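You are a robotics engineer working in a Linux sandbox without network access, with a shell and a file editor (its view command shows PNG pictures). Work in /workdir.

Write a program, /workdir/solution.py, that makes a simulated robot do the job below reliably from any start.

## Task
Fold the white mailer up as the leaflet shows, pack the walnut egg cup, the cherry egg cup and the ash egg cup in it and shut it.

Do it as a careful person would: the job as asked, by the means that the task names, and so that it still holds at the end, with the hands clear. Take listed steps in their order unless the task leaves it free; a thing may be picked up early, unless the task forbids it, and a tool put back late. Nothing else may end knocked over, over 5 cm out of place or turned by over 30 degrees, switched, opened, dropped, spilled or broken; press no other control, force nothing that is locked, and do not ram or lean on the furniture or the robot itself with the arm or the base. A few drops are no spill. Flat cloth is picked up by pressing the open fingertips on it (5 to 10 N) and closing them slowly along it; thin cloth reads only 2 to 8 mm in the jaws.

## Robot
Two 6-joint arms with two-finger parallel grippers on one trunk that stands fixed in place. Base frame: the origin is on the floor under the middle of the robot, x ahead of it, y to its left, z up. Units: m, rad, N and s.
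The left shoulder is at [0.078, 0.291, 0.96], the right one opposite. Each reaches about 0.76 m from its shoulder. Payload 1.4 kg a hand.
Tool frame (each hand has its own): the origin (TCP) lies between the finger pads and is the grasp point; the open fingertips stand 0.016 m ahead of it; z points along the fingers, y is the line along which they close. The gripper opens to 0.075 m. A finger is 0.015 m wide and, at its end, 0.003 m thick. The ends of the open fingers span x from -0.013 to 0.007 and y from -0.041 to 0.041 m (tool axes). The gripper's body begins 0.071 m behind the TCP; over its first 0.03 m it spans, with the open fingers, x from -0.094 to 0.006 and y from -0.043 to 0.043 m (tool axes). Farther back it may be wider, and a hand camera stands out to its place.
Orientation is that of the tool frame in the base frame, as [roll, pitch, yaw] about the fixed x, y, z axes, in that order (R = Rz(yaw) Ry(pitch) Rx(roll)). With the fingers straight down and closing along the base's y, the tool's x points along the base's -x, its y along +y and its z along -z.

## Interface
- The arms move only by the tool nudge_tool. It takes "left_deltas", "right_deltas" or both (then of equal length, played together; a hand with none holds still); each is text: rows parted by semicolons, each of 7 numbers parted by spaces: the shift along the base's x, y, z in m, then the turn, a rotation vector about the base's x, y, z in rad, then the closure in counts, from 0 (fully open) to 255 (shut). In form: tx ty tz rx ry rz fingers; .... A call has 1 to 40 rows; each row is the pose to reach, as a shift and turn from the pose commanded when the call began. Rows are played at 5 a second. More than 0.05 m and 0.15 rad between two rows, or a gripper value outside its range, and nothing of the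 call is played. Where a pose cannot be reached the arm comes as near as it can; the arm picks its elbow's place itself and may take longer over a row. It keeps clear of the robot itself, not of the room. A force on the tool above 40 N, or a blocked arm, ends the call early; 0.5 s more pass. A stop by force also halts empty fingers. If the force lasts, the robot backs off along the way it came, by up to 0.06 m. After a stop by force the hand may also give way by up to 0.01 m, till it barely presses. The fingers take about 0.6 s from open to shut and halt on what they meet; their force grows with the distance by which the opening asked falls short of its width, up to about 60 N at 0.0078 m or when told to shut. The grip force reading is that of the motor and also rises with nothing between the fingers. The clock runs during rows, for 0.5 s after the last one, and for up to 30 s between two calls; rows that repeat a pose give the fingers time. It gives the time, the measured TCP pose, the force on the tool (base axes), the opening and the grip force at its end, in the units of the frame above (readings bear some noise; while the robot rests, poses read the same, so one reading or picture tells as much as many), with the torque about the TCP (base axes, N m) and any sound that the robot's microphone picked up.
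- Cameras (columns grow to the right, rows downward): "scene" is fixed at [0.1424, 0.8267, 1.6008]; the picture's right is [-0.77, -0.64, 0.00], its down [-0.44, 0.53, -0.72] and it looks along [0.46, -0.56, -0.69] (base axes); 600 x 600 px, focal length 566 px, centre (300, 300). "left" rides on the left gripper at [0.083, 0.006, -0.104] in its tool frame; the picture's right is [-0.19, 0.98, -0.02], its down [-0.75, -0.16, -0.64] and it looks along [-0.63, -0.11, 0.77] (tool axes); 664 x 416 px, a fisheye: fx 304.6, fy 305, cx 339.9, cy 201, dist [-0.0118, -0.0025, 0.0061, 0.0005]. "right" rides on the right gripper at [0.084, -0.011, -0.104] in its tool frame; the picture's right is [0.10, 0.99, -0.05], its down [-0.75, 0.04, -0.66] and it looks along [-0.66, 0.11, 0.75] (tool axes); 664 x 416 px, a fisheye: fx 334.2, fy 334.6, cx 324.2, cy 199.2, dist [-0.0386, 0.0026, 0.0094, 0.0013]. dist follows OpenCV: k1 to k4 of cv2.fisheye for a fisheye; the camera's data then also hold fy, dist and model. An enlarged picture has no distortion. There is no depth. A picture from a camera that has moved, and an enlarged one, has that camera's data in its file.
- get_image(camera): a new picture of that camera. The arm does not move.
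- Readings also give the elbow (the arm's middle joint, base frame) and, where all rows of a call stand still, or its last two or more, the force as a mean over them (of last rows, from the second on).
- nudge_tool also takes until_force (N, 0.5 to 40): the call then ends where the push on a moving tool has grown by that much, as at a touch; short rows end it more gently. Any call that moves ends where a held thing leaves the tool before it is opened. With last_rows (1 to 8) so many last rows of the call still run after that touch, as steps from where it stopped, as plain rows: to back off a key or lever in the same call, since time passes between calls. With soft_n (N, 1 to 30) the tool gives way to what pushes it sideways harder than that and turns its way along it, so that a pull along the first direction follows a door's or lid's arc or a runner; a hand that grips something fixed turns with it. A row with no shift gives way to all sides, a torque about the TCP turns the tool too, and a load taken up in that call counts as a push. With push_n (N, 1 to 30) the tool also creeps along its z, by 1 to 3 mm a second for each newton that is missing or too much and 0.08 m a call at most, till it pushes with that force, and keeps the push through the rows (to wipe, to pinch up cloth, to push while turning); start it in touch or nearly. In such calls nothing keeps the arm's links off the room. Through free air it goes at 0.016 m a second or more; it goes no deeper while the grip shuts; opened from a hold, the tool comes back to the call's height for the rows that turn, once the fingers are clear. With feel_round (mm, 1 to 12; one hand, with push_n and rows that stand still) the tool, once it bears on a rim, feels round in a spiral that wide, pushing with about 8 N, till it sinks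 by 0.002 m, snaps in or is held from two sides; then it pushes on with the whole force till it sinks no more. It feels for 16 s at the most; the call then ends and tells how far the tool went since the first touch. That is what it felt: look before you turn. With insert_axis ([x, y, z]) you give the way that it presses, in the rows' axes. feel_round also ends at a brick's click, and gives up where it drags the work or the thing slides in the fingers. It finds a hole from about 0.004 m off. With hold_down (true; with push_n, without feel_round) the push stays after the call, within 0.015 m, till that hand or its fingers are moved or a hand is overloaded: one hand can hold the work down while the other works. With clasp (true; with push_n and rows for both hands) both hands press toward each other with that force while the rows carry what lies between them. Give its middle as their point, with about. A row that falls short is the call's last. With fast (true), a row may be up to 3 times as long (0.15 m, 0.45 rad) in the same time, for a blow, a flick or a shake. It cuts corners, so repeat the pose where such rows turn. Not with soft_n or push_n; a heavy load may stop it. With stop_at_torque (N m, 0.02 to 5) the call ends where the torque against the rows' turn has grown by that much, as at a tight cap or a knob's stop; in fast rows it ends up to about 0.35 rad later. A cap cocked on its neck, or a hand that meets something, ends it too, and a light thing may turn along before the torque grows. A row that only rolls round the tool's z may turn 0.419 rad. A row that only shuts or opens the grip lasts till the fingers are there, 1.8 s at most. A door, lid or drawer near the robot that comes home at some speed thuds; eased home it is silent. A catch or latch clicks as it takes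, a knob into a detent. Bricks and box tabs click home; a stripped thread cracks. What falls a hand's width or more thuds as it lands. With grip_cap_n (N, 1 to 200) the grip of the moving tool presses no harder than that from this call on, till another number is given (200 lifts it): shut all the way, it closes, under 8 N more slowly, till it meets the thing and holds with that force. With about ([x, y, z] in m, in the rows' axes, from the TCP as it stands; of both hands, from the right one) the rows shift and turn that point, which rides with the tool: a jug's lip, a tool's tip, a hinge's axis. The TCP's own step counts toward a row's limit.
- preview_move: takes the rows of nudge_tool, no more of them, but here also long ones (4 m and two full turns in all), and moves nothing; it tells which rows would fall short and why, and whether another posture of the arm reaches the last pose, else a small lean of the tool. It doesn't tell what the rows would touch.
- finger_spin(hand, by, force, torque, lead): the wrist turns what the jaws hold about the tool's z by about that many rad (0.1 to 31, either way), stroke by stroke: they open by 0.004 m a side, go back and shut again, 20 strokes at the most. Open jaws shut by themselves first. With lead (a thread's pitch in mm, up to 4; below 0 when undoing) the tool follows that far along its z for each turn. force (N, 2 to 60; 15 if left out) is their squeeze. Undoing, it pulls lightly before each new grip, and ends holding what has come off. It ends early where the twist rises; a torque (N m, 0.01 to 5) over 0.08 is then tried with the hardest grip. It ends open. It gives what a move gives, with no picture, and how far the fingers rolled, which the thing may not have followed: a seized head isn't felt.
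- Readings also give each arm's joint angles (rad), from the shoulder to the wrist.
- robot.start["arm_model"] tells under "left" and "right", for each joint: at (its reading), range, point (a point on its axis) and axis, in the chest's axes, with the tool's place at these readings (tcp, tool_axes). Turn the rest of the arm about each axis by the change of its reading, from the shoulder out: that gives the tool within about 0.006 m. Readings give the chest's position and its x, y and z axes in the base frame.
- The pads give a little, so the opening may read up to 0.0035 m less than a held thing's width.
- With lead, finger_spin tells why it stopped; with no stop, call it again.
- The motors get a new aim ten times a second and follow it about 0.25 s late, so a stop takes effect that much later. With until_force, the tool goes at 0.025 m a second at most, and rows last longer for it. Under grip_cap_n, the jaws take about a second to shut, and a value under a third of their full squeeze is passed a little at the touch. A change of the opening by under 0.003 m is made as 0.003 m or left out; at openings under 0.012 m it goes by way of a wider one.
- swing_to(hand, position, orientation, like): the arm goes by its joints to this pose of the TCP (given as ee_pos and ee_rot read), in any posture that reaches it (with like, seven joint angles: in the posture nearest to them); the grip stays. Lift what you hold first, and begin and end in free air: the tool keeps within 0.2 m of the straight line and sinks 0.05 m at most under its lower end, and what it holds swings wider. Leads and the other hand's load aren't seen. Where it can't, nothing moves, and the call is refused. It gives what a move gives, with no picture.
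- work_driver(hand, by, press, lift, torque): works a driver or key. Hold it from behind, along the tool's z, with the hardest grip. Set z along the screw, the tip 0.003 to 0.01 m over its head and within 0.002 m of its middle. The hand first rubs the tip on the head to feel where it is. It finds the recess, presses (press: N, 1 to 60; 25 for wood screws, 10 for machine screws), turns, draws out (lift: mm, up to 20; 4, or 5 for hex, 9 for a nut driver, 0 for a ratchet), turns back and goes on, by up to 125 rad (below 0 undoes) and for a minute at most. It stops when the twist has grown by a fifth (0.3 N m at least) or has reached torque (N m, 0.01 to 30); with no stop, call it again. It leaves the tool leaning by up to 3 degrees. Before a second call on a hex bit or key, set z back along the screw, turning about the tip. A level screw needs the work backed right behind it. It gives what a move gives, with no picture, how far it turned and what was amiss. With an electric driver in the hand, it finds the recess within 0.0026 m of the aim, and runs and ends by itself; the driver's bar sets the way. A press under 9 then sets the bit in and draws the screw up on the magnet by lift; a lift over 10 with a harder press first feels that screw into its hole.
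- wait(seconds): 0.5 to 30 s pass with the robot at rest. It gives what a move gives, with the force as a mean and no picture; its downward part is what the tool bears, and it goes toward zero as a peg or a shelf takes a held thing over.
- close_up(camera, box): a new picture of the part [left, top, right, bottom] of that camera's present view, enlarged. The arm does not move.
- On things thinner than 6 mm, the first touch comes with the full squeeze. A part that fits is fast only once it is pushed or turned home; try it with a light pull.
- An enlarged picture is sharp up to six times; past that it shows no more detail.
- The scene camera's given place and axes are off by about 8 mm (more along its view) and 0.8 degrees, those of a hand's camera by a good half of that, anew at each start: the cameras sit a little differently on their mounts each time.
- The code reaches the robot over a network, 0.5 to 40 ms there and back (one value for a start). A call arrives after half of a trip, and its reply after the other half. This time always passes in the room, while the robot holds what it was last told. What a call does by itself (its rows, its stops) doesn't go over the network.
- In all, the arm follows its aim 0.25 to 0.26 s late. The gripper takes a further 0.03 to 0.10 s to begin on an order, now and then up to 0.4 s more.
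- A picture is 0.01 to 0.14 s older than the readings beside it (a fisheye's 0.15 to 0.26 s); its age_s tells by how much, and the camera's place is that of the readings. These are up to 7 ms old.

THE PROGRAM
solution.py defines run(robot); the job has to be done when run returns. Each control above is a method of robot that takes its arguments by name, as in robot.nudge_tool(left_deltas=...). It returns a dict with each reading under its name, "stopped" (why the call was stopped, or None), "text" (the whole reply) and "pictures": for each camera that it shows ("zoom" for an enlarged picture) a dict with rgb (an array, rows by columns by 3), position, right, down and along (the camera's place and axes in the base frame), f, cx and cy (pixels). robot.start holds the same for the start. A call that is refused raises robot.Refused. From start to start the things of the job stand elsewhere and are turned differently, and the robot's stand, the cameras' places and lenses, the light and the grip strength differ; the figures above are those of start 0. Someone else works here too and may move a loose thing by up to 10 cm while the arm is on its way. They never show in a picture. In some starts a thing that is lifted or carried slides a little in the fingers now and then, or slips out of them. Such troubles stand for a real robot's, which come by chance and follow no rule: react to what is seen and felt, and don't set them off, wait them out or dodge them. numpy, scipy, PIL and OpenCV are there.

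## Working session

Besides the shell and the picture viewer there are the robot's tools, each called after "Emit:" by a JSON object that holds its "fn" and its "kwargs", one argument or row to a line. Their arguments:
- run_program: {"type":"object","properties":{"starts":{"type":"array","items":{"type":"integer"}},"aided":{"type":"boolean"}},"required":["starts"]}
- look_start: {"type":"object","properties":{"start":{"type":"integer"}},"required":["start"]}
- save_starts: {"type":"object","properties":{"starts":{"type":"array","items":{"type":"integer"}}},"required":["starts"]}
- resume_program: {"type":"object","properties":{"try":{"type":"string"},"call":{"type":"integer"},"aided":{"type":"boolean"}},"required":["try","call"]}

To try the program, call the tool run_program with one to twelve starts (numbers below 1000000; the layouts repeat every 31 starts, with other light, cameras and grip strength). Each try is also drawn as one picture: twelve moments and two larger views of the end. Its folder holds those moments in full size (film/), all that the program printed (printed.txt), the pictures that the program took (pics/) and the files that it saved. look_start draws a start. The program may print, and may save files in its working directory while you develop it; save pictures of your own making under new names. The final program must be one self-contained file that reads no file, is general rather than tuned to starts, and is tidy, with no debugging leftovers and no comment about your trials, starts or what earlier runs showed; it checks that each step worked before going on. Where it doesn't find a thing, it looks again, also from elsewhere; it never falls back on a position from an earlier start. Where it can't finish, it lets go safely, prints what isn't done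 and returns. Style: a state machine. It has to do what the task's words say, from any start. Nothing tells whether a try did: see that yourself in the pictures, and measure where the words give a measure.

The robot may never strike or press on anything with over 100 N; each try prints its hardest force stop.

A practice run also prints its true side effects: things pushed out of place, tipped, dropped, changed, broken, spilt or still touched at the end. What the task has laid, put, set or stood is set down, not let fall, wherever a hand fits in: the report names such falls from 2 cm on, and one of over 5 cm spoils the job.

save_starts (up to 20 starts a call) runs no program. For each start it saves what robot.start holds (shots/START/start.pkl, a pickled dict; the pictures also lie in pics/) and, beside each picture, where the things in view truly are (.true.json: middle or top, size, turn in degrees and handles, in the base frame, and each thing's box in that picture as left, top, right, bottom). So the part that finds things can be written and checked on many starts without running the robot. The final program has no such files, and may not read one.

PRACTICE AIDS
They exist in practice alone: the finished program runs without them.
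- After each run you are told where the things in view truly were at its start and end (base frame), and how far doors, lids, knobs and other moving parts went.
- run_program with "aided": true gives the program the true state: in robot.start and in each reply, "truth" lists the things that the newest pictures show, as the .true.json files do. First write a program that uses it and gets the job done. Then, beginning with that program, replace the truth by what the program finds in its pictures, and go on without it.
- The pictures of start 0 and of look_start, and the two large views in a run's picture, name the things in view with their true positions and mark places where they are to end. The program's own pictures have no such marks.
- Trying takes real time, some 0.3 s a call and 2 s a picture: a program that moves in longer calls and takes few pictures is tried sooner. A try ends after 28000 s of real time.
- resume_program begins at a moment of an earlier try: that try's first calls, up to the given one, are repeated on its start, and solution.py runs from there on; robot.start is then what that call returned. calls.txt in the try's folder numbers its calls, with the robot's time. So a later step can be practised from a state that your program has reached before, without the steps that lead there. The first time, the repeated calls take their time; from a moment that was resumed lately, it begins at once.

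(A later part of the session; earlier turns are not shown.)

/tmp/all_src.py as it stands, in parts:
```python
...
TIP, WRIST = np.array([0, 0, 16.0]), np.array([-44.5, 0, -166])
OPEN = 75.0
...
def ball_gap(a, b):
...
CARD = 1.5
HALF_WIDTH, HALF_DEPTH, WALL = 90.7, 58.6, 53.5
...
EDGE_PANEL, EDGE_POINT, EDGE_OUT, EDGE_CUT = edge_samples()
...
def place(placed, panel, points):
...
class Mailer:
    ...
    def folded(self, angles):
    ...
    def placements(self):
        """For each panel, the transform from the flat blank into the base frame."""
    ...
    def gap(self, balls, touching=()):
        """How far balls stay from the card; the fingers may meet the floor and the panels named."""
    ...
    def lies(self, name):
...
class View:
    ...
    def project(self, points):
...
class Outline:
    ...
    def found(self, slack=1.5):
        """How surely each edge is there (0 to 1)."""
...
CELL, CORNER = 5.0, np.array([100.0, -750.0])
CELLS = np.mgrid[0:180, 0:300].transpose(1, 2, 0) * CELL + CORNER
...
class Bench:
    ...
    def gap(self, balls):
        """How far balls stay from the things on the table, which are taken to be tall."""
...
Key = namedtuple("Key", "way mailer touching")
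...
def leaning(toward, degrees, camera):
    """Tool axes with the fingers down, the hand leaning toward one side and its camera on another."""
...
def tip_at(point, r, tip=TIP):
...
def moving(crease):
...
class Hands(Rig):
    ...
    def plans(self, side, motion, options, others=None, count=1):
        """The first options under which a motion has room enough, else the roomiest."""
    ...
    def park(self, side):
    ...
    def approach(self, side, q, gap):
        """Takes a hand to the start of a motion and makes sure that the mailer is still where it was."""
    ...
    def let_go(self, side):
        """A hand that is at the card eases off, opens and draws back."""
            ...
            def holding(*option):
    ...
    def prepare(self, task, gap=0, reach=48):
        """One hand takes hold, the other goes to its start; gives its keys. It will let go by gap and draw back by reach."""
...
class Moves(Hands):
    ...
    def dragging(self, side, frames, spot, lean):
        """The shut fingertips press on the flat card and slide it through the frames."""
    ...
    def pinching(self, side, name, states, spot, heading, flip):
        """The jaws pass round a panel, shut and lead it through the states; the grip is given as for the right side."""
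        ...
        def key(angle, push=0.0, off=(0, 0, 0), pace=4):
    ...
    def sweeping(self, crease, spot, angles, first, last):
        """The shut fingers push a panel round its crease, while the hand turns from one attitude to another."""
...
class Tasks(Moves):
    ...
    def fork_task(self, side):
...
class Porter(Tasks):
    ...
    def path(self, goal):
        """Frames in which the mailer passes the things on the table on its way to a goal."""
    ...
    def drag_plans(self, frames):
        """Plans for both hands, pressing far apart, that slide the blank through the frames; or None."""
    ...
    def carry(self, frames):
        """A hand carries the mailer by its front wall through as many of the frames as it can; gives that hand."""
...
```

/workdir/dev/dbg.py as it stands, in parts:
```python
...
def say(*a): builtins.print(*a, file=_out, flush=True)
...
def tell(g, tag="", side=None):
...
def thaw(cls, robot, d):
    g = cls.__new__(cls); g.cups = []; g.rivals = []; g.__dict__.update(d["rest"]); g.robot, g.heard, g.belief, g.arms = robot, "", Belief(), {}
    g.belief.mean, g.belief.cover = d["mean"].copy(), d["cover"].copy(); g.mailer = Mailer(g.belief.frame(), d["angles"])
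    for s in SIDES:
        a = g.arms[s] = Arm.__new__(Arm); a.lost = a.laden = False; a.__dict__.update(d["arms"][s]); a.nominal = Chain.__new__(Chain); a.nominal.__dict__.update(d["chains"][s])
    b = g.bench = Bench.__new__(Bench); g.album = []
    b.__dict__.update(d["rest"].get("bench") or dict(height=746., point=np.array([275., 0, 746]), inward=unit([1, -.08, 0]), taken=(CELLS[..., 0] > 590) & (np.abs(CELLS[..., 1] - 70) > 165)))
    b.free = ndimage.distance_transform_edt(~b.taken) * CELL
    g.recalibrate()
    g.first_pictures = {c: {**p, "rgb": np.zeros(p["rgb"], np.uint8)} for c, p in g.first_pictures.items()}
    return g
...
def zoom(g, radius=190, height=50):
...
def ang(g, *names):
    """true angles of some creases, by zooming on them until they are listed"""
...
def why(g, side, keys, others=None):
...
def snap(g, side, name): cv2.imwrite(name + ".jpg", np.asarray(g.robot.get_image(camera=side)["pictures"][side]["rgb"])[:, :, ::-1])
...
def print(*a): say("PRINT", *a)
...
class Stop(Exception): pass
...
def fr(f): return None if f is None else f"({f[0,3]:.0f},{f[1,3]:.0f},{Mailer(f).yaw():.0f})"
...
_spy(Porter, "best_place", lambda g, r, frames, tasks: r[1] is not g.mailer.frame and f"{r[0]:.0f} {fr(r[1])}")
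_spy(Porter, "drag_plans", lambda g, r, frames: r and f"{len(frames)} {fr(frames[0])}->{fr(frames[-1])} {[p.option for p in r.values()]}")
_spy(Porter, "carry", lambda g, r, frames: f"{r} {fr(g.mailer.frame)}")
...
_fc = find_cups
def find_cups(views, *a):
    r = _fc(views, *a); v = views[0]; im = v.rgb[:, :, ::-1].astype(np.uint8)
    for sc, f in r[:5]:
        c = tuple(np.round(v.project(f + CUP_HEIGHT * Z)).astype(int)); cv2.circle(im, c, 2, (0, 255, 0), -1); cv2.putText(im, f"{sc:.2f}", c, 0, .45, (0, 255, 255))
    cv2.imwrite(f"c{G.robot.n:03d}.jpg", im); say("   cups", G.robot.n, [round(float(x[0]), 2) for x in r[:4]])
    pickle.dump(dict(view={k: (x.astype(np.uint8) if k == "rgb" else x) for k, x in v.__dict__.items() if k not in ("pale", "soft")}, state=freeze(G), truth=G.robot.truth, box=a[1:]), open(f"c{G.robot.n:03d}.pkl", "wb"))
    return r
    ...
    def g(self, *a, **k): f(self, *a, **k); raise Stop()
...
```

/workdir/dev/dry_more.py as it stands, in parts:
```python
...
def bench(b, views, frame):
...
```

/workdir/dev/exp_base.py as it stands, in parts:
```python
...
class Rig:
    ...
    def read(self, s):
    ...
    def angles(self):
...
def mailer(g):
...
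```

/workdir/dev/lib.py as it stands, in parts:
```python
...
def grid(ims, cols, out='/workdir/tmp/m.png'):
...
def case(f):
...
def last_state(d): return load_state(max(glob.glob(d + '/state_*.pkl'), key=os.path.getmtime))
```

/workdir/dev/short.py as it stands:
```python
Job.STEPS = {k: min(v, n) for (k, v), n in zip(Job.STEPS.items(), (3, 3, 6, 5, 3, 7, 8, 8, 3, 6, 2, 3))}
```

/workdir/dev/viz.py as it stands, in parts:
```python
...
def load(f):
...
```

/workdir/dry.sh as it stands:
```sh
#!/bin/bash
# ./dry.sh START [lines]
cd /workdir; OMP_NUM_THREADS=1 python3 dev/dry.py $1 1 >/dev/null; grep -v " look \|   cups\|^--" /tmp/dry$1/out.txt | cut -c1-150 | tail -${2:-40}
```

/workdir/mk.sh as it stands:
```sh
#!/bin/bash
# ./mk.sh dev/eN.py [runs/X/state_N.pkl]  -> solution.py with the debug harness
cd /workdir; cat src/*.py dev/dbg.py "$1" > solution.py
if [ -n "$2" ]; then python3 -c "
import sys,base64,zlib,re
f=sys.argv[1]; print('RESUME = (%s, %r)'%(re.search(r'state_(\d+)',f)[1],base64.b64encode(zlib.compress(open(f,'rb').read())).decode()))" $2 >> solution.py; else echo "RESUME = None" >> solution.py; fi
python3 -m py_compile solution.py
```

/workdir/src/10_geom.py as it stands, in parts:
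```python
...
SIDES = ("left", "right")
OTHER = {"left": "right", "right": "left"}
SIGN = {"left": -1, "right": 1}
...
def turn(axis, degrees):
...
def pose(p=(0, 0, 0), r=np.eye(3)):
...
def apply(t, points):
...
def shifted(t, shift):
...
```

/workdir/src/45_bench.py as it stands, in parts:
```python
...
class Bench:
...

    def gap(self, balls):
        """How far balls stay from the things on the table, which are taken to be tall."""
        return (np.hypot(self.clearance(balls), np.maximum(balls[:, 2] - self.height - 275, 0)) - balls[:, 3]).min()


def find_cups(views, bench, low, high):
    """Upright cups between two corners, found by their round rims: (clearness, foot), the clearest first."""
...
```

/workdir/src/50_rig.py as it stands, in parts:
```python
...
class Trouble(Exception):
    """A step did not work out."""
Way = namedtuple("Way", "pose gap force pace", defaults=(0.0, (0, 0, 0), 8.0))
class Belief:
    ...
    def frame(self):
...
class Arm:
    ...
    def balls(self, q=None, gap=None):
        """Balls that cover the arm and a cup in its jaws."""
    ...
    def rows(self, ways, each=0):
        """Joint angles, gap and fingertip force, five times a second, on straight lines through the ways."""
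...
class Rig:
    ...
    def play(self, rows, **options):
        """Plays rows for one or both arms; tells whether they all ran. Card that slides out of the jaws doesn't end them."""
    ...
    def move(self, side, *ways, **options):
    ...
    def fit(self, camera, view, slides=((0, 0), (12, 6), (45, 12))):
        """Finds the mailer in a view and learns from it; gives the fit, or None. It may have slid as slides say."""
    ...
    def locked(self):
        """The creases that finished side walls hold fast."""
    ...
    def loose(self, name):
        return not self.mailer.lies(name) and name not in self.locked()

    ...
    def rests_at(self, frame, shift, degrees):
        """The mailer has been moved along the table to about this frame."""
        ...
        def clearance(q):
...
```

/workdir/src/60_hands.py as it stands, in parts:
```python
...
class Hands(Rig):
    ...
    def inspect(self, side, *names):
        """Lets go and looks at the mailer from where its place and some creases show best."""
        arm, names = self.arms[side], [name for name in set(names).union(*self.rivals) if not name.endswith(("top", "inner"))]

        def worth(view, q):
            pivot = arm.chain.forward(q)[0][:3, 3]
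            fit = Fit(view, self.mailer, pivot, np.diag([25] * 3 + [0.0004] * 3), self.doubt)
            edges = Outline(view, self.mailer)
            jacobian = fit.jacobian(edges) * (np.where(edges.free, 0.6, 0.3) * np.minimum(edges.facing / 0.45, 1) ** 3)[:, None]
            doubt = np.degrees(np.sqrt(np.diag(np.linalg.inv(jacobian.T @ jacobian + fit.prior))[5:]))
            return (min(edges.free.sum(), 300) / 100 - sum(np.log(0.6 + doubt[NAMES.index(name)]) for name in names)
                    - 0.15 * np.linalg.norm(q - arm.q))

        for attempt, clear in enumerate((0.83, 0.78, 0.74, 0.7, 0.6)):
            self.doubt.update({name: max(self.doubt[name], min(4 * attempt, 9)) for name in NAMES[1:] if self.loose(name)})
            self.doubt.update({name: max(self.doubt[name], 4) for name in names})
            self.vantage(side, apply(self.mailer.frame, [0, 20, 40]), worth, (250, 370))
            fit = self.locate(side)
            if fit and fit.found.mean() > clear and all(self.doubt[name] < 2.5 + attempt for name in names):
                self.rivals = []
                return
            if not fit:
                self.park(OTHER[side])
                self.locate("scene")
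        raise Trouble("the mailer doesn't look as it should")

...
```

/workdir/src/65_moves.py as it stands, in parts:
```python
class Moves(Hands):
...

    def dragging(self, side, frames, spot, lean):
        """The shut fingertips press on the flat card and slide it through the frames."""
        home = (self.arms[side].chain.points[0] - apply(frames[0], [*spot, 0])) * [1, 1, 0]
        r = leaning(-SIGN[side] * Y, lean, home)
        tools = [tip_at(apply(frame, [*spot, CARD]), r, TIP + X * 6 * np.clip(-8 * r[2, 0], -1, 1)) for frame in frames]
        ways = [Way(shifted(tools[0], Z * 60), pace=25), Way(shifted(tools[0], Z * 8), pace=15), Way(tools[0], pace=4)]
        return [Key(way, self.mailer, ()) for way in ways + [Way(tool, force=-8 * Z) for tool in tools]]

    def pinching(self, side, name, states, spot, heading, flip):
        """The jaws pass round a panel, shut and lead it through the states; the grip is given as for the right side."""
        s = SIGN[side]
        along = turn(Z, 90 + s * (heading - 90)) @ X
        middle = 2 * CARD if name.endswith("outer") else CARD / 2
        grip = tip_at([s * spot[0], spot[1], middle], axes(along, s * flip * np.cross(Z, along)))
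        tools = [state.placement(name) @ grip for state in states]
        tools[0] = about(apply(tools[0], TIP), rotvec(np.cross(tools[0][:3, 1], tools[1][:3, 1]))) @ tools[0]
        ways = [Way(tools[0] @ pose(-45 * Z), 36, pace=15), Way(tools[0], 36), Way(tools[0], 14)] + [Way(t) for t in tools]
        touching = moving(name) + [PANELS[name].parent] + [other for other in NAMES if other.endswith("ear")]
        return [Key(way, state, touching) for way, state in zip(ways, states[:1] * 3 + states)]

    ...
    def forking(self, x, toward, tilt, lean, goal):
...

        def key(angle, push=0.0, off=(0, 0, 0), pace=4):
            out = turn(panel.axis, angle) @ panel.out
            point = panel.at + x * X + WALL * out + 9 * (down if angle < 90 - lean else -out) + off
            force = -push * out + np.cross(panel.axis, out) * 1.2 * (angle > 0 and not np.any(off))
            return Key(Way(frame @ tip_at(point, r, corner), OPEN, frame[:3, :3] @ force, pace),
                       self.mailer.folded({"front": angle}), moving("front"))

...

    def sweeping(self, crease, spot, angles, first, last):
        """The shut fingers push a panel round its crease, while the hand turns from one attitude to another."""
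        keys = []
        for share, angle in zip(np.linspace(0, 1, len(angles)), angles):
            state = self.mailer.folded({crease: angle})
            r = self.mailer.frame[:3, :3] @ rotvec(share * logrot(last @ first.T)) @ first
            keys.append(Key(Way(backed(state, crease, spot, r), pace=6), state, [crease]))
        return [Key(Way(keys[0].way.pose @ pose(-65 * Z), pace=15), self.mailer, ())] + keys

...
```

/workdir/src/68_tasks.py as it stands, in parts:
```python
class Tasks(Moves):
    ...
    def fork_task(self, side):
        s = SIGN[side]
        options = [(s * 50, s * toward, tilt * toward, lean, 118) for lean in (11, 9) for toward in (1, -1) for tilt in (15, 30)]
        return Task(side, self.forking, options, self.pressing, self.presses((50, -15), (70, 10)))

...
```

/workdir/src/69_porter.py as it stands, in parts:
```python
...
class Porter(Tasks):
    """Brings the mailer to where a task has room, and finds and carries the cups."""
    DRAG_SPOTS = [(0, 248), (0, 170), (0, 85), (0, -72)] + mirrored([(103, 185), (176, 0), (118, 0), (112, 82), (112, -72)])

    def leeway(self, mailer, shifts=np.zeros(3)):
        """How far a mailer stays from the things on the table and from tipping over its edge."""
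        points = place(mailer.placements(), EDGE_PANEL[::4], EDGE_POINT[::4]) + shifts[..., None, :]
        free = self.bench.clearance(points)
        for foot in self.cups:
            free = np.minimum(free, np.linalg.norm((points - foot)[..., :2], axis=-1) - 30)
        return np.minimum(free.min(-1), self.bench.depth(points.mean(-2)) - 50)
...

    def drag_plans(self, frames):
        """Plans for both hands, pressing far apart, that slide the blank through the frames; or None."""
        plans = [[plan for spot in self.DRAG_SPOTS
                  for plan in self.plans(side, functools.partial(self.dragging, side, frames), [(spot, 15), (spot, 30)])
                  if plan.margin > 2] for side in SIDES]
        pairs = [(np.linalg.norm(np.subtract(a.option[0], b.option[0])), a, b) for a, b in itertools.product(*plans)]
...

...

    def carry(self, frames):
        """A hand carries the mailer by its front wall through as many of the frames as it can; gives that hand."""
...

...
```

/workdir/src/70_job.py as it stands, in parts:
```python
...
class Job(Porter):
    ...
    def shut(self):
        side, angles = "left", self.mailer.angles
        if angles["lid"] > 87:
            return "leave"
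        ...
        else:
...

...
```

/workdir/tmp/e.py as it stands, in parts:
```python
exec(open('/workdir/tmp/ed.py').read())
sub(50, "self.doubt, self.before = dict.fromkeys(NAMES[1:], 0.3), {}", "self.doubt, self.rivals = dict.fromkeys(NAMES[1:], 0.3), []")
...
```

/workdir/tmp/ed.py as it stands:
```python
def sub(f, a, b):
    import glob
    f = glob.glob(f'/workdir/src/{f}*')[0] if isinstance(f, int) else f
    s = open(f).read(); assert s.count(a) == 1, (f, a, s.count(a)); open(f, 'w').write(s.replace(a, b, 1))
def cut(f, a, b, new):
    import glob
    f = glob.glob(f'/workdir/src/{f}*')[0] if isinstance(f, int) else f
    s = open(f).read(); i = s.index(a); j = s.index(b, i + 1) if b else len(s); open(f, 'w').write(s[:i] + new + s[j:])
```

View /workdir/tmp/m.png

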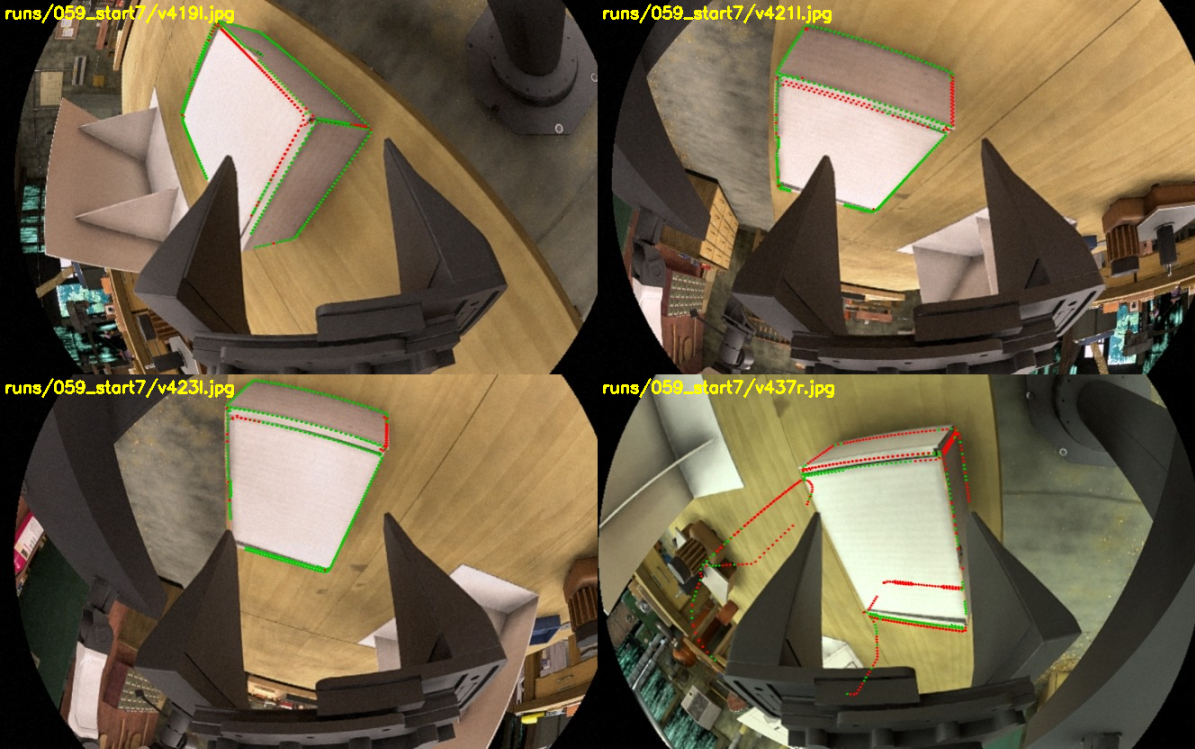

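```bash
cd /workdir && cat > tmp/e1.py <<'E'
exec(open('tmp/ed.py').read())
sub(60, """            if fit and fit.found.mean() > clear and all(self.doubt[name] < 2.5 + attempt for name in names):
""", """            known = self.mailer.angles["lid"] > 80 or all(self.doubt[name] < 2.5 + attempt for name in names)
            if fit and fit.found.mean() > clear and known:
""")
sub(50, """        return not self.mailer.lies(name) and name not in self.locked()""", """        return not (self.mailer.lies(name) or name in self.locked() or self.mailer.angles["lid"] > 80)""")
sub(70, """        if angles["lid"] > 87:""", """        if angles["lid"] > 90 - self.tries["shut"]:""")
E
python3 tmp/e1.py
python3 log.py 056_start4 "MARK fold_front" 3000; grep -a "    D " runs/056_start4/out.txt | cut -c1-170 | head -12; ls runs/056_start4/state*
```

```text
# fold_front t=0 call 73;  best_place 11 (383,200,-88);  drag_plans 8 (476,194,-92)->(383,200,-88) [((-176, 0), 15), ((176, 0), 30)]; 
 D [479. 371.] aim[480. 369.] F[ 3. 1. 10.] [474. 20.] aim[475. 21.] F[-2. -0. 9.] (array([479., 199.]), -91.0); 
 D [410. 384.] aim[375. 376.] F[4. 0. 8.] [420. 23.] aim[393. 27.] F[4. 0. 6.] (array([429., 205.]), -90.0); 
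 D [385. 383.] aim[340. 367.] F[4. 2. 8.] [395. 25.] aim[367. 31.] F[ 5. -1. 6.] (array([410., 205.]), -90.0); 
 D [388. 383.] aim[385. 383.] F[-0. -0. -0.] [397. 24.] aim[395. 25.] F[ 1. -1. 2.] (array([409., 205.]), -90.0); 83r @409,205,-90;  drag_plans 3 (405,200,-90)->(383,200,-88) [((-176, 0), 15), ((176, 0), 15)]; 
 D [403. 378.] aim[403. 376.] F[-0. -0. 9.] [411. 26.] aim[409. 28.] F[-0. 0. 8.] (array([409., 205.]), -90.0); 
 D [401. 378.] aim[374. 375.] F[ 4. -1. 9.] [410. 28.] aim[393. 28.] F[3. 0. 7.] (array([409., 205.]), -90.0); 
 D [386. 381.] aim[348. 373.] F[4. 1. 7.] [399. 29.] aim[376. 28.] F[4. 2. 6.] (array([399., 206.]), -89.0); 
 D [388. 382.] aim[386. 381.] F[0. 1. 0.] [402. 28.] aim[399. 29.] F[-1. -1. 1.] (array([399., 206.]), -89.0); 93r @399,206,-89; 135r front=48; 
PRINT Not done: fold front, fold back, fold ears, fold walls, fold wings, fold tuck, pack, shut, leave; 
# end call 138;
    D [479. 371.] aim[480. 369.] F[ 3.  1. 10.] [474.  20.] aim[475.  21.] F[-2. -0.  9.] (array([479., 199.]), -91.0)
    D [410. 384.] aim[375. 376.] F[4. 0. 8.] [420.  23.] aim[393.  27.] F[4. 0. 6.] (array([429., 205.]), -90.0)
    D [385. 383.] aim[340. 367.] F[4. 2. 8.] [395.  25.] aim[367.  31.] F[ 5. -1.  6.] (array([410., 205.]), -90.0)
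    D [388. 383.] aim[385. 383.] F[-0. -0. -0.] [397.  24.] aim[395.  25.] F[ 1. -1.  2.] (array([409., 205.]), -90.0)
    D [403. 378.] aim[403. 376.] F[-0. -0.  9.] [411.  26.] aim[409.  28.] F[-0.  0.  8.] (array([409., 205.]), -90.0)
    D [401. 378.] aim[374. 375.] F[ 4. -1.  9.] [410.  28.] aim[393.  28.] F[3. 0. 7.] (array([409., 205.]), -90.0)
    D [386. 381.] aim[348. 373.] F[4. 1. 7.] [399.  29.] aim[376.  28.] F[4. 2. 6.] (array([399., 206.]), -89.0)
    D [388. 382.] aim[386. 381.] F[0. 1. 0.] [402.  28.] aim[399.  29.] F[-1. -1.  1.] (array([399., 206.]), -89.0)
runs/056_start4/state_105.pkl
runs/056_start4/state_114.pkl
runs/056_start4/state_121.pkl
runs/056_start4/state_128.pkl
runs/056_start4/state_138.pkl
runs/056_start4/state_36.pkl
runs/056_start4/state_4.pkl
runs/056_start4/state_45.pkl
runs/056_start4/state_54.pkl
runs/056_start4/state_63.pkl
runs/056_start4/state_73.pkl
```

```bash
cd /workdir && cat > tmp/e1.py <<'E'
exec(open('tmp/ed.py').read())
cut(65, "    def dragging(", "    def pinching(", '''    def dragging(self, side, frames, spot, lean):
        """The shut fingertips press on the flat card and slide it through the frames; they creep ahead on it."""
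        points = np.array([apply(frame, [*spot, CARD]) for frame in frames])
        r = leaning(-SIGN[side] * Y, lean, (self.arms[side].chain.points[0] - points[0]) * [1, 1, 0])
        tool = tip_at(points[0], r, TIP + X * 6 * np.clip(-8 * r[2, 0], -1, 1))
        ways = [Way(shifted(tool, Z * 60), pace=25), Way(shifted(tool, Z * 8), pace=15), Way(tool, pace=4), Way(tool, 0, -6.5 * Z)]
        for step in np.diff(points, axis=0):
            ways.append(Way(shifted(ways[-1].pose, 1.15 * step), 0, 3.6 * step / max(np.linalg.norm(step), 4) - 6.5 * Z))
        return [Key(way, self.mailer, ()) for way in ways]

''')
E
python3 tmp/e1.py; cat > dev/t.py <<'E'
def experiment(g):
    global G; G = g
    for push in (1, 1.8):
        keys = g.prepare(g.fork_task("right")); say(g.holding)
        keys = [k._replace(way=k.way._replace(force=np.array(k.way.force) * [push, push, 1])) if i < 6 else k for i, k in enumerate(keys)]
        for i, k in enumerate(keys[:6]):
            if i: g.move("right", k.way); tell(g, f"k{i} " + ang(g, "front"), "right")
            if i in (2, 3): snap(g, "right", f"s{push}_{i}"); zoom(g, 120, 0)
        g.move("right", Way(shifted(g.arms["right"].tool(), [-5, 0, 50]), OPEN)); del g.holding["right"]
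        if g.robot.truth["front wall"]["now"] > 25: break
E
./mk.sh dev/t.py runs/056_start4/state_105.pkl; sed -i 's/g.cups = \[\]; g.rivals = \[\];/g.cups = []; g.packed = []; g.rivals = [];/' dev/dbg.py; ./dry.sh - 5 | cut -c1-100
```

```text
  File "/workdir/solution.py", line 2391, in experiment
    if g.robot.truth["front wall"]["now"] > 25: break
KeyError: 'front wall'

=== MARK end call 115
```

Emit:
{"fn": "resume_program", "kwargs": {
  "try": "056_start4",
  "call": 105,
  "aided": true
}}

```text
start 4: the program ran to its end; ended at 332 s after 28 calls; force stops 0; side effects: order box is still touched; picture: runs/060_start4/film.png
truly, at the start (base frame, m): white mailer middle [0.479, 0.199, 0.744], turned -91.0 degrees; walnut egg cup middle [0.527, -0.274, 0.764], turned 81.0 degrees; white mailer inside top [0.483, 0.199, 0.745], turned -91.0 degrees; cherry egg cup middle [0.428, -0.192, 0.764], turned 154.0 degrees; ash egg cup middle [0.517, -0.15, 0.764], turned -175.0 degrees; white mailer right front ear middle [0.392, 0.087, 0.744], turned to -0.0 degrees (shut 90.0, open 0.0); white mailer front wall middle [0.394, 0.202, 0.744], turned to 0.0 degrees (shut 90.0, open 0.0); white mailer right outer wall middle [0.476, 0.081, 0.744], turned to -0.0 degrees (shut 90.0, open 0.0); white mailer right wall top middle [0.475, 0.052, 0.744], turned to 0.0 degrees (shut 90.0, open 0.0); white mailer right inner wall middle [0.475, 0.023, 0.744], turned to 0.0 degrees (shut 90.0, open 0.0); white mailer left front ear middle [0.398, 0.316, 0.744], turned to -0.0 degrees (shut 90.0, open 0.0); white mailer right back ear middle [0.56, 0.083, 0.744], turned to 0.0 degrees (shut 90.0, open 0.0); white mailer left outer wall middle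 [0.482, 0.317, 0.744], turned to -0.0 degrees (shut 90.0, open 0.0); white mailer back wall middle [0.565, 0.197, 0.744], turned to -0.0 degrees (shut 90.0, open 0.0); white mailer left wall top middle [0.483, 0.347, 0.744], turned to 0.0 degrees (shut 90.0, open 0.0)
truly, at the end (base frame, m): white mailer middle [0.402, 0.207, 0.744], turned -88.0 degrees; walnut egg cup middle [0.477, -0.385, 0.764], turned 110.0 degrees; white mailer inside top [0.406, 0.207, 0.745], turned -88.0 degrees; cherry egg cup middle [0.395, -0.386, 0.764], turned 153.0 degrees; ash egg cup middle [0.483, -0.471, 0.764], turned 143.0 degrees; white mailer left outer wall middle [0.398, 0.325, 0.744], turned to 0.0 degrees (shut 90.0, open 0.0); white mailer front wall middle [0.317, 0.204, 0.749], turned to 11.8 degrees (shut 90.0, open 0.0); white mailer left front ear middle [0.315, 0.318, 0.749], turned to 0.0 degrees (shut 90.0, open 0.0); white mailer left wall top middle [0.397, 0.354, 0.744], turned to -0.0 degrees (shut 90.0, open 0.0); white mailer back wall middle [0.487, 0.209, 0.744], turned to 0.0 degrees (shut 90.0, open 0.0); white mailer right front ear middle [0.321, 0.09, 0.749], turned to 0.0 degrees (shut 90.0, open 0.0); white mailer left back ear middle [0.482, 0.323, 0.744], turned to 0.0 degrees (shut 90.0, open 0.0); white mailer left inner wall middle [0.396, 0.383, 0.744], turned to 0.1 degrees (shut 90.0, open 0.0); white mailer right outer wall middle [0.405, 0.089, 0.744], turned to 0.0 degrees (shut 90.0, open 0.0); white mailer right wall top middle [0.406, 0.06, 0.744], turned to -0.0 degrees (shut 90.0, open 0.0); white mailer right inner wall middle [0.407, 0.031, 0.744], turned to 0.0 degrees (shut 90.0, open 0.0)
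truly, parts that move: white mailer right front ear turns from 90 (shut) to 0 (open) degrees: -0 at the start, -0 to -0 on the way, 0 at the end; white mailer front wall turns from 90 (shut) to 0 (open) degrees: 0 at the start, 0 to 33.9 on the way, 11.8 at the end; white mailer right outer wall turns from 90 (shut) to 0 (open) degrees: -0 at the start, -0 to -0 on the way, 0 at the end; white mailer right wall top turns from 90 (shut) to 0 (open) degrees: 0 at the start, -0.1 to 0 on the way, -0 at the end; white mailer right inner wall turns from 90 (shut) to 0 (open) degrees: 0 at the start, 0 to 0.1 on the way, 0 at the end; white mailer left front ear turns from 90 (shut) to 0 (open) degrees: -0 at the start, -0 to -0 on the way, 0 at the end; white mailer right back ear turns from 90 (shut) to 0 (open) degrees: 0 at the start, 0 to 0 on the way, 0 at the end; white mailer left outer wall turns from 90 (shut) to 0 (open) degrees: -0 at the start, -0 to -0 on the way, 0 at the end
```

```bash
cd /workdir && cut -c1-190 runs/060_start4/out.txt | head -40; python3 tmp/mont.py tmp/m.png 2 0.8 runs/060_start4/s1_[23].jpg $(ls runs/060_start4/z*.jpg | head -2)
```

```text
[109] look r 0.97x266 0.1s box=[399 206 744],-89,0 est=[394.6 202.2 741.2],-89.7 
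{'left': (((50, -15), 0, 25, 90), 0.0, 48), 'right': ((50, 1, 30, 9, 118), 0, 48)}
[110] k1 front=0 r tip=[ 43.4 -84.1   3. ] aim=[ 44.8 -84.1   0.7] F=[0. 0. 0.] o=75 box=[399 206 744],-89,0 
[111] k2 front=0 r tip=[ 42.5 -70.4   3.7] aim=[ 44.8 -74.1   0.7] F=[-1. -2. -0.] o=75 box=[399 206 744],-89,0 
[114] k3 front=10 r tip=[ 42.5 -67.8  14.7] aim=[ 44.8 -72.3  14.5] F=[ 1. -4. -2.] o=75 box=[400 206 744],-89,0  front=10
[117] k4 front=14 r tip=[ 44.3 -68.5  22.6] aim=[ 44.8 -67.   27.4] F=[-1. -2. -2.] o=75 box=[400 206 744],-89,0  front=14
[118] k5 front=0 r tip=[ 41.9 -46.8  42.3] aim=[ 44.8 -58.5  38.5] F=[ 0. -1. -1.] o=75 box=[400 206 744],-89,0  front=0
[123] look r 0.97x260 0.1s box=[400 206 744],-89,0 est=[396.2 201.7 741.2],-89.8 
{'left': (((50, -15), 0, 25, 90), 0.0, 48), 'right': ((50, 1, 30, 9, 118), 0, 48)}
[124] k1 front=0 r tip=[ 43.8 -85.6   5.3] aim=[ 44.8 -84.1   0.7] F=[ 2. -2.  1.] o=75 box=[400 206 744],-89,0 
[125] k2 front=0 r tip=[ 46.3 -70.4   6.1] aim=[ 44.8 -74.1   0.7] F=[ 1. -5.  0.] o=75 box=[400 206 744],-89,0 
[128] k3 front=9 r tip=[ 47.3 -68.   14.5] aim=[ 44.8 -72.3  14.5] F=[ 0. -5. -1.] o=75 box=[400 207 744],-89,0  front=9
[131] k4 front=20 r tip=[ 46.7 -65.   26.1] aim=[ 44.8 -67.   27.4] F=[-0. -2. -2.] o=75 box=[402 207 744],-88,0  front=20
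[132] k5 front=34 r tip=[ 46.8 -60.   37.8] aim=[ 44.8 -58.5  38.5] F=[ 0. -3. -3.] o=75 box=[402 207 744],-88,0  front=34
=== MARK end call 133
```

View /workdir/tmp/m.png

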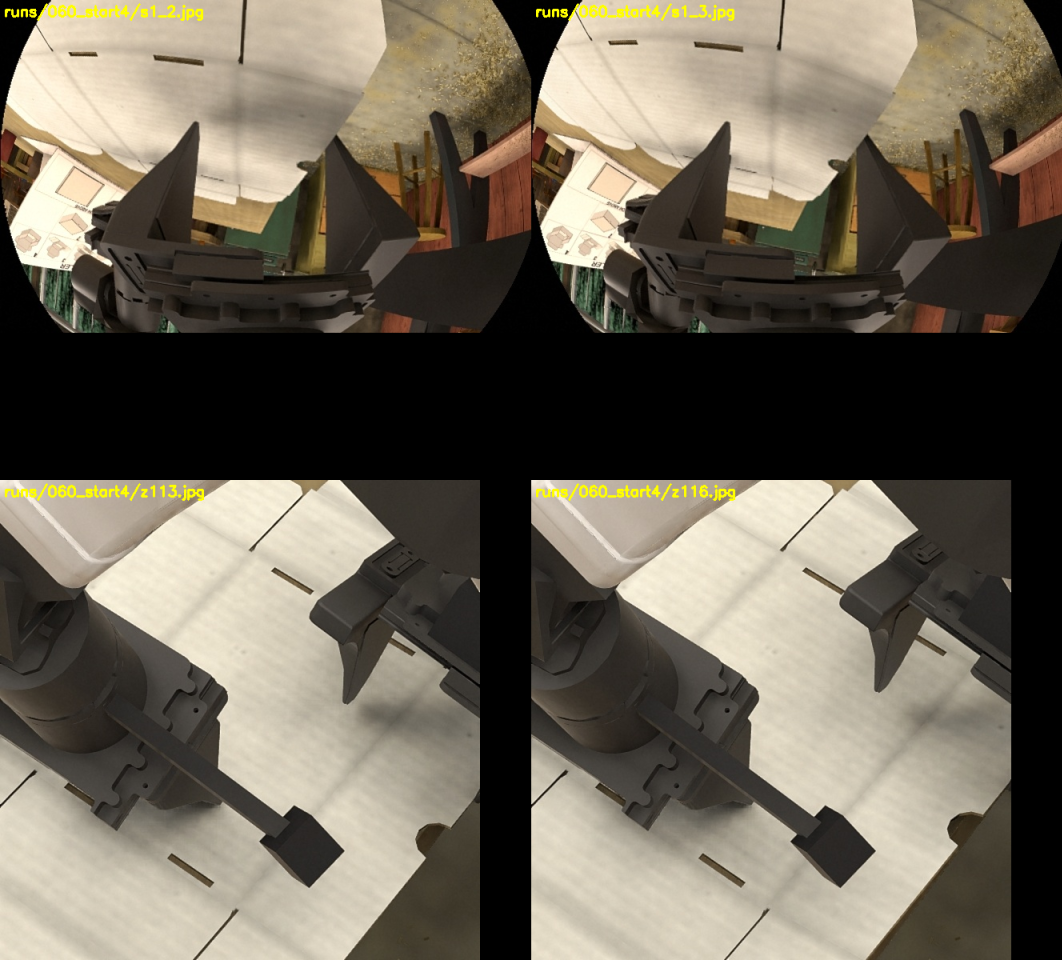

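```bash
cd /workdir && cat > tmp/e1.py <<'E'
exec(open('tmp/ed.py').read())
cut(65, "        def key(angle, push=0.0", "    def sweeping(", '''        def key(angle, push=0.0, lift=1.2, off=(0, 0, 0), pace=5):
            out, depth = turn(panel.axis, angle) @ panel.out, np.interp(angle, [0, 45], [-OPEN * down[1] * np.sign(-down[1]), 9])
            point = panel.at + x * X + WALL * out + depth * (down if angle < 90 - lean else -out) + off
            force = lift * np.cross(panel.axis, out) - push * out
            return Key(Way(frame @ tip_at(point, r, corner), OPEN, frame[:3, :3] @ force, pace),
                       self.mailer.folded({"front": angle}), moving("front"))

        return [key(0, 0, 0, [0, -10, 40], 15), key(0, 0, -2.5, [0, -10, 0]), key(0, 5, -2.5), key(15, 4.5), key(30, 3.5),
                key(45, 2.5), key(65, 1), key(90), key(goal), key(70, 0, 0, [0, -3, 3]), key(70, 0, 0, [0, -6, 50], 12)]

''')
sub(65, "[-OPEN * down[1] * np.sign(-down[1]), 9]", "[OPEN * down[1], 9]")
sub(68, "for lean in (11, 9) for toward", "for lean in (14, 11, 9) for toward")
E
python3 tmp/e1.py; cat dryall.sh; ./mk.sh dev/full.py; time ./dryall.sh
```

```text
#!/bin/bash
cd /workdir; S=${@:-$(seq 0 15)}; echo $S | tr ' ' '\n' | xargs -P2 -I{} sh -c './dry.sh {} 100 > tmp/d{}.txt'
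for s in $S; do echo "$s: $(grep -o 'edge [^ ]*' tmp/d$s.txt | head -1| cut -c6-) d$(grep -c drag_plans tmp/d$s.txt) $(grep best_place tmp/d$s.txt | grep -v None| awk '{printf "%s%s ", $2, $3}') $(grep PRINT tmp/d$s.txt | grep -v "is folded" | head -1 | cut -c7-60) $(grep Error tmp/d$s.txt) $(tail -1 tmp/d$s.txt | cut -c19-)"; done
0: 386,4.5 d1 11(461,170,-86) 13(427,170,-110) 12(483,40,-90) 4(464,80,-90)    372
1: 330,0.3 d1 11(417,245,-90) 11(364,170,-110) 12(430,40,-90)    364
2: 340,-2.6 d0 11(440,245,-93)  fold_front: the hands can't slide the blank  59
3: 326,7.2 d0 13(360,170,-110) 12(421,40,-90)    357
4: 300,2.4 d1 11(380,200,-88) 13(348,170,-110) 12(398,40,-90)    373
5: 268,5.8 d1 4(337,200,-84) 9(286,170,-110) 12(365,40,-90)    371
6: 300,3.1 d1 11(376,230,-87) 13(355,10,-110) 12(398,40,-90)    370
7: 284,4.5 d1 11(361,140,-86) 13(329,130,-110) 12(381,40,-90) 9(365,40,-90)    382
8: 352,6.5 d1 11(411,260,-83) 13(368,170,-110) 12(449,40,-90)    360
9: 310,-6.0 d1 11(419,185,-96) 13(355,90,-120) 12(415,40,-90)    366
10: 291,-3.8 d3 11(389,155,-94) 7(337,170,-110) 12(394,40,-90)    394
11: 264,1.7 d0 13(319,10,-110) 12(363,40,-90)    360
12: 224,-0.8 d0  clear_cups: an egg cup is out of reach  55
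13: 262,-4.9 d1 11(355,50,-95) 8(302,50,-110) 12(366,40,-90)    375
14: 334,-3.8 d3 11(432,140,-94) 5(378,130,-110) 12(437,40,-90)    385
15: 346,-6.9 d1 11(456,170,-97) 13(393,90,-120) 12(452,40,-90)    365
real	4m40.179s
user	8m41.880s
sys	0m14.498s
```

```bash
cd /workdir && cat > tmp/p2.py <<'E'
exec(open('dev/lib.py').read())
def plot(g, extra=()):
    im = np.full((180, 300, 3), 200, np.uint8); im[g.bench.depth(CELLS) < 0] = 120; im[g.bench.taken] = (60, 60, 160)
    im = cv2.resize(im[:150, 20:280], None, fx=2, fy=2, interpolation=0)
    P = lambda p: (int((p[1] - CORNER[1]) / 2.5) - 40, int((p[0] - CORNER[0]) / 2.5))
    for p in place(g.mailer.placements(), EDGE_PANEL, EDGE_POINT): cv2.circle(im, P(p), 0, (0, 0, 0))
    for c in list(g.cups) + list(extra): cv2.circle(im, P(c), 8, (0, 120, 0))
    return im[::-1, ::-1].copy()
if __name__ == '__main__':
    ims = []
    for s in sys.argv[1:]:
        g = last_state(f'/tmp/dry{s}')
        t = json.load(open(sorted(glob.glob(f"/workdir/shots/{s}/pics/*scene*.true.json"))[0])); t = t if isinstance(t, list) else t['things']
        print(s, fr(g.mailer.frame), [(x['name'][:12], x.get('centre'), x.get('size')) for x in t if 'white' not in x['name']])
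        ims += [cv2.resize(cv2.imread(sorted(glob.glob(f'shots/{s}/pics/*scene*.png'))[0])[60:510], None, fx=.85, fy=.85), plot(g, [np.array(x['centre']) * 1000 for x in t if x['name'].endswith('cup')])]
    grid(ims, 2)
E
python3 tmp/p2.py 2 12
```

```text
2 (481,293,-92) [('walnut egg c', [0.523, -0.072, 0.754], [0.042, 0.04, 0.044]), ('cherry egg c', [0.566, 0.049, 0.754], [0.042, 0.04, 0.044]), ('ash egg cup', [0.473, 0.02, 0.754], [0.042, 0.04, 0.044])]
12 (401,204,-94) [('walnut egg c', [0.607, 0.022, 0.75], [0.039, 0.037, 0.04]), ('cherry egg c', [0.579, -0.083, 0.75], [0.039, 0.037, 0.04]), ('ash egg cup', [0.526, -0.112, 0.75], [0.039, 0.037, 0.04])]
```

View /workdir/tmp/m.png

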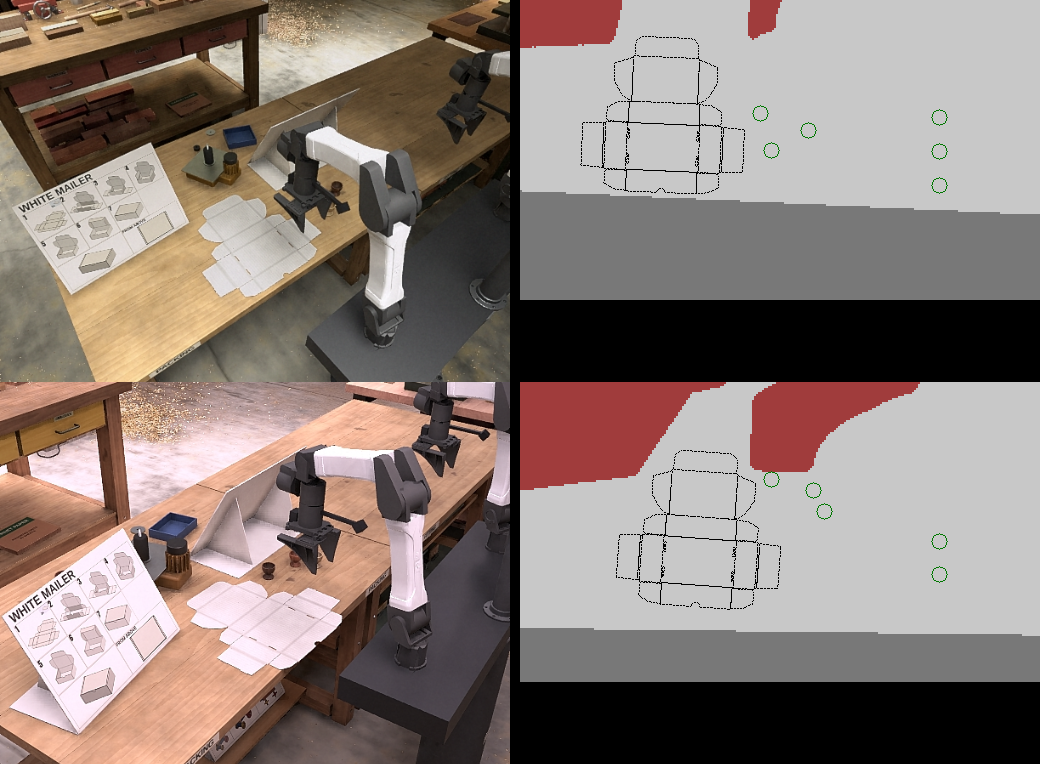

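```bash
cd /workdir && cat > tmp/p1.py <<'E'
exec(open('dev/lib.py').read())
ims = []
for f in ('059_start7/v419l', '058_start7/v401l'):
    g, cam, v, true, box = case(f'runs/{f}.pkl')
    for ff in sorted(glob.glob('runs/056_start7/v0*.pkl')):
        T = pickle.load(open(ff, 'rb'))['truth']; t = [x for n, x in T.items() if 'leaflet' in n and 'mailer' not in n]
        if t: break
    t = t[0]; print(t)
    F = pose(np.array(t['centre']) * 1000 - [5, 0, -1], turn(Z, t['yaw'])); h = np.array(t['size']) * 500
    im = v.rgb[:, :, ::-1].astype(np.uint8)
    for ax in range(3):
        for a in (-1, 1):
            for b in (-1, 1):
                p = np.array([np.roll([s, a, b], ax) for s in np.linspace(-1, 1, 20)]) * h
                for q in v.project(apply(F, p)): cv2.circle(im, tuple(np.round(q).astype(int)), 1, (255, 0, 0), -1)
    ims.append(im[:, :330] if not ims else im[:, 334:])
grid([cv2.resize(i, None, fx=1.3, fy=1.3) for i in ims], 2)
g = last_state('/tmp/dry2'); way = [g.mailer.frame] + g.path(pose([440, 245, g.mailer.frame[2, 3]], turn(Z, -93)))
for side in SIDES:
  for spot in g.DRAG_SPOTS:
    w = why(g, side, g.dragging(side, way[:2], spot, 15)).split(', '); p = g.plans(side, functools.partial(g.dragging, side, way[:2]), [(spot, 15), (spot, 30)])
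    if p or spot[0] * SIGN[side] > 0: print(side[0], spot, w[0], w[-1], p and (round(p[0].margin), p[0].option[1]))
E
python3 tmp/p1.py
```

```text
{'name': 'sander leaflet', 'centre': [0.726, -0.21, 0.88], 'size': [0.42, 0.193, 0.265], 'yaw': 94.0, 'tilt': 0, 'foot_top_z': [0.748, 1.013]}
{'name': 'sander leaflet', 'centre': [0.726, -0.21, 0.88], 'size': [0.42, 0.193, 0.265], 'yaw': 94.0, 'tilt': 0, 'foot_top_z': [0.748, 1.013]}
l (0, -72) plat 59 table 43 (39, 15)
l (176, 0) plat 48 table 44 (39, 15)
l (118, 0) plat 50 table 44 (40, 15)
l (112, -72) plat 60 table 44 (40, 15)
l (-112, -72) plat 54 table 40 (36, 15)
l (-112, 82) j2:-21! j2:-21! []
l (-118, 0) plat 42 plat 40 (33, 15)
l (-176, 0) j2:-8! plat 33 []
l (-103, 185) j2:-21! j2:-21! []
r (103, 185) j2:-21! j2:-21! []
r (176, 0) j2:-21! j2:-21! []
r (118, 0) j2:-21! j2:-21! []
r (112, 82) j2:-21! j2:-21! []
r (112, -72) j2:-21! j2:-21! []
```

View /workdir/tmp/m.png

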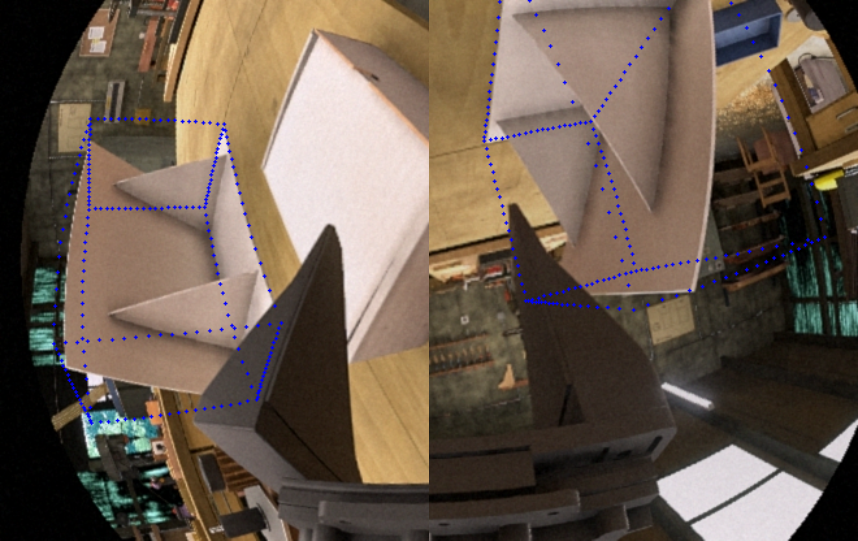

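```bash
cd /workdir && cat > tmp/e1.py <<'E'
exec(open('tmp/ed.py').read())
cut(45, "    def gap(self, balls):", "\n\ndef find_cups", '''    def gap(self, balls):
        """How far balls stay from the things on the table, which are taken to be tall and to lean back like the stands."""
        height = balls[:, 2] - self.height
        aside = self.clearance(balls[:, :3] - np.outer(np.clip(0.3 * height, 0, 34), self.inward))
        return (np.hypot(aside, np.maximum(height - 275, 0)) - balls[:, 3]).min()
''')
sub(65, "        r = leaning(-SIGN[side] * Y, lean, (self.arms[side].chain.points[0] - points[0]) * [1, 1, 0])\n",
"        home = (self.arms[side].chain.points[0] - points[0]) * [1, 1, 0]\n        r = leaning(home if lean > 35 else -SIGN[side] * Y, lean, home)\n")
cut(69, "    def drag_plans(", "    def carry(", '''    def drag_plans(self, frames, sides):
        """Plans for one hand, or for two that press far apart, to slide the blank through the frames; or None."""
        plans = [[plan for spot in self.DRAG_SPOTS
                  for plan in self.plans(side, functools.partial(self.dragging, side, frames), [(spot, 15), (spot, 30), (spot, 42)])
                  if plan.margin > 2] for side in sides]

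        def apart(team):
            return np.linalg.norm(np.subtract(team[0].option[0], team[-1].option[0]))

        for team in sorted(itertools.product(*plans), key=apart, reverse=True):
            if len(team) == 1 or apart(team) > 220 and all(ball_gap(a, b) > 20 for a, b in zip(team[0].swept, team[1].swept)):
                return dict(zip(sides, team))
        return None

    def drag(self, frames):
        """Slides the flat blank through as many of the frames as the hands can; one hand alone can't turn it."""
        start = self.mailer.frame
        unturned = [pose(frame[:3, 3], start[:3, :3]) for frame in frames]
        for sides, count in itertools.product((SIDES, ["left"], ["right"]), (10, 7, 5, 3, 2, 1)):
            way = [start] + (frames if sides is SIDES else unturned)[:count]
            plans = self.drag_plans(way, sides)
            if plans:
                break
        else:
            raise Trouble("the hands can't slide the blank")
        ways = {}
        for side, plan in plans.items():
            self.let_go(OTHER[side])
            if not ways and ball_gap(self.arms[OTHER[side]].balls(), np.vstack(plan.swept)) < 30:
                self.park(OTHER[side])
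            self.let_go(side)
            self.approach(side, plan.q, 0)
            ways[side] = [key.way for key in self.dragging(side, way, *plan.option)]
        self.holding = {side: (None, 0, 60) for side in sides}
        self.play({side: self.arms[side].rows(ways[side][:4]) for side in sides})
        self.play({side: self.arms[side].rows(ways[side][4:], 2) for side in sides})
        self.rests_at(way[-1], 15, 6)
        self.play({side: self.arms[side].rows([Way(self.arms[side].tool())], 4) for side in sides})
        for side in sides:
            self.let_go(side)
        return sides[-1]

''')
sub(69, "DRAG_SPOTS = [(0, 248), (0, 170), (0, 85), (0, -72)]", "DRAG_SPOTS = [(0, 20), (0, 85), (0, -72), (0, 170), (0, 248)]")
sub('dev/dbg.py', 'lambda g, r, frames: r and f"{len(frames)}', 'lambda g, r, frames, sides: r and f"{len(frames)}')
E
python3 tmp/e1.py; sed -i 's/        if START == "11": b.point.*/&\n        if START == "12": b.point, b.inward = np.array([255., 0, b.height]), unit([1, -0.03, 0])/' dev/dry_more.py; ./mk.sh dev/full.py; time ./dryall.sh 2 12 10 14
```

```text
2: 340,-2.6 d1 11(440,245,-93) 13(403,170,-110) 12(442,40,-90)    362
12: 255,-1.7 d1 10(349,200,-92) 13(315,170,-110) 12(356,40,-90)    384
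10: 291,-3.8 d2 11(389,155,-94) 13(355,130,-110) 12(394,40,-90)    386
14: 334,-3.8 d2 11(432,140,-94) 13(398,130,-110) 12(437,40,-90)    379
real	1m23.038s
user	2m27.804s
sys	0m3.690s
```

```bash
cd /workdir && echo 'Job.STEPS = {k: min(v, n) for (k, v), n in zip(Job.STEPS.items(), (3, 3, 7, 6, 4, 8, 9, 9, 4, 7, 4, 3))}' > dev/short.py; ./mk.sh dev/short.py
```

```text
(no output)
```

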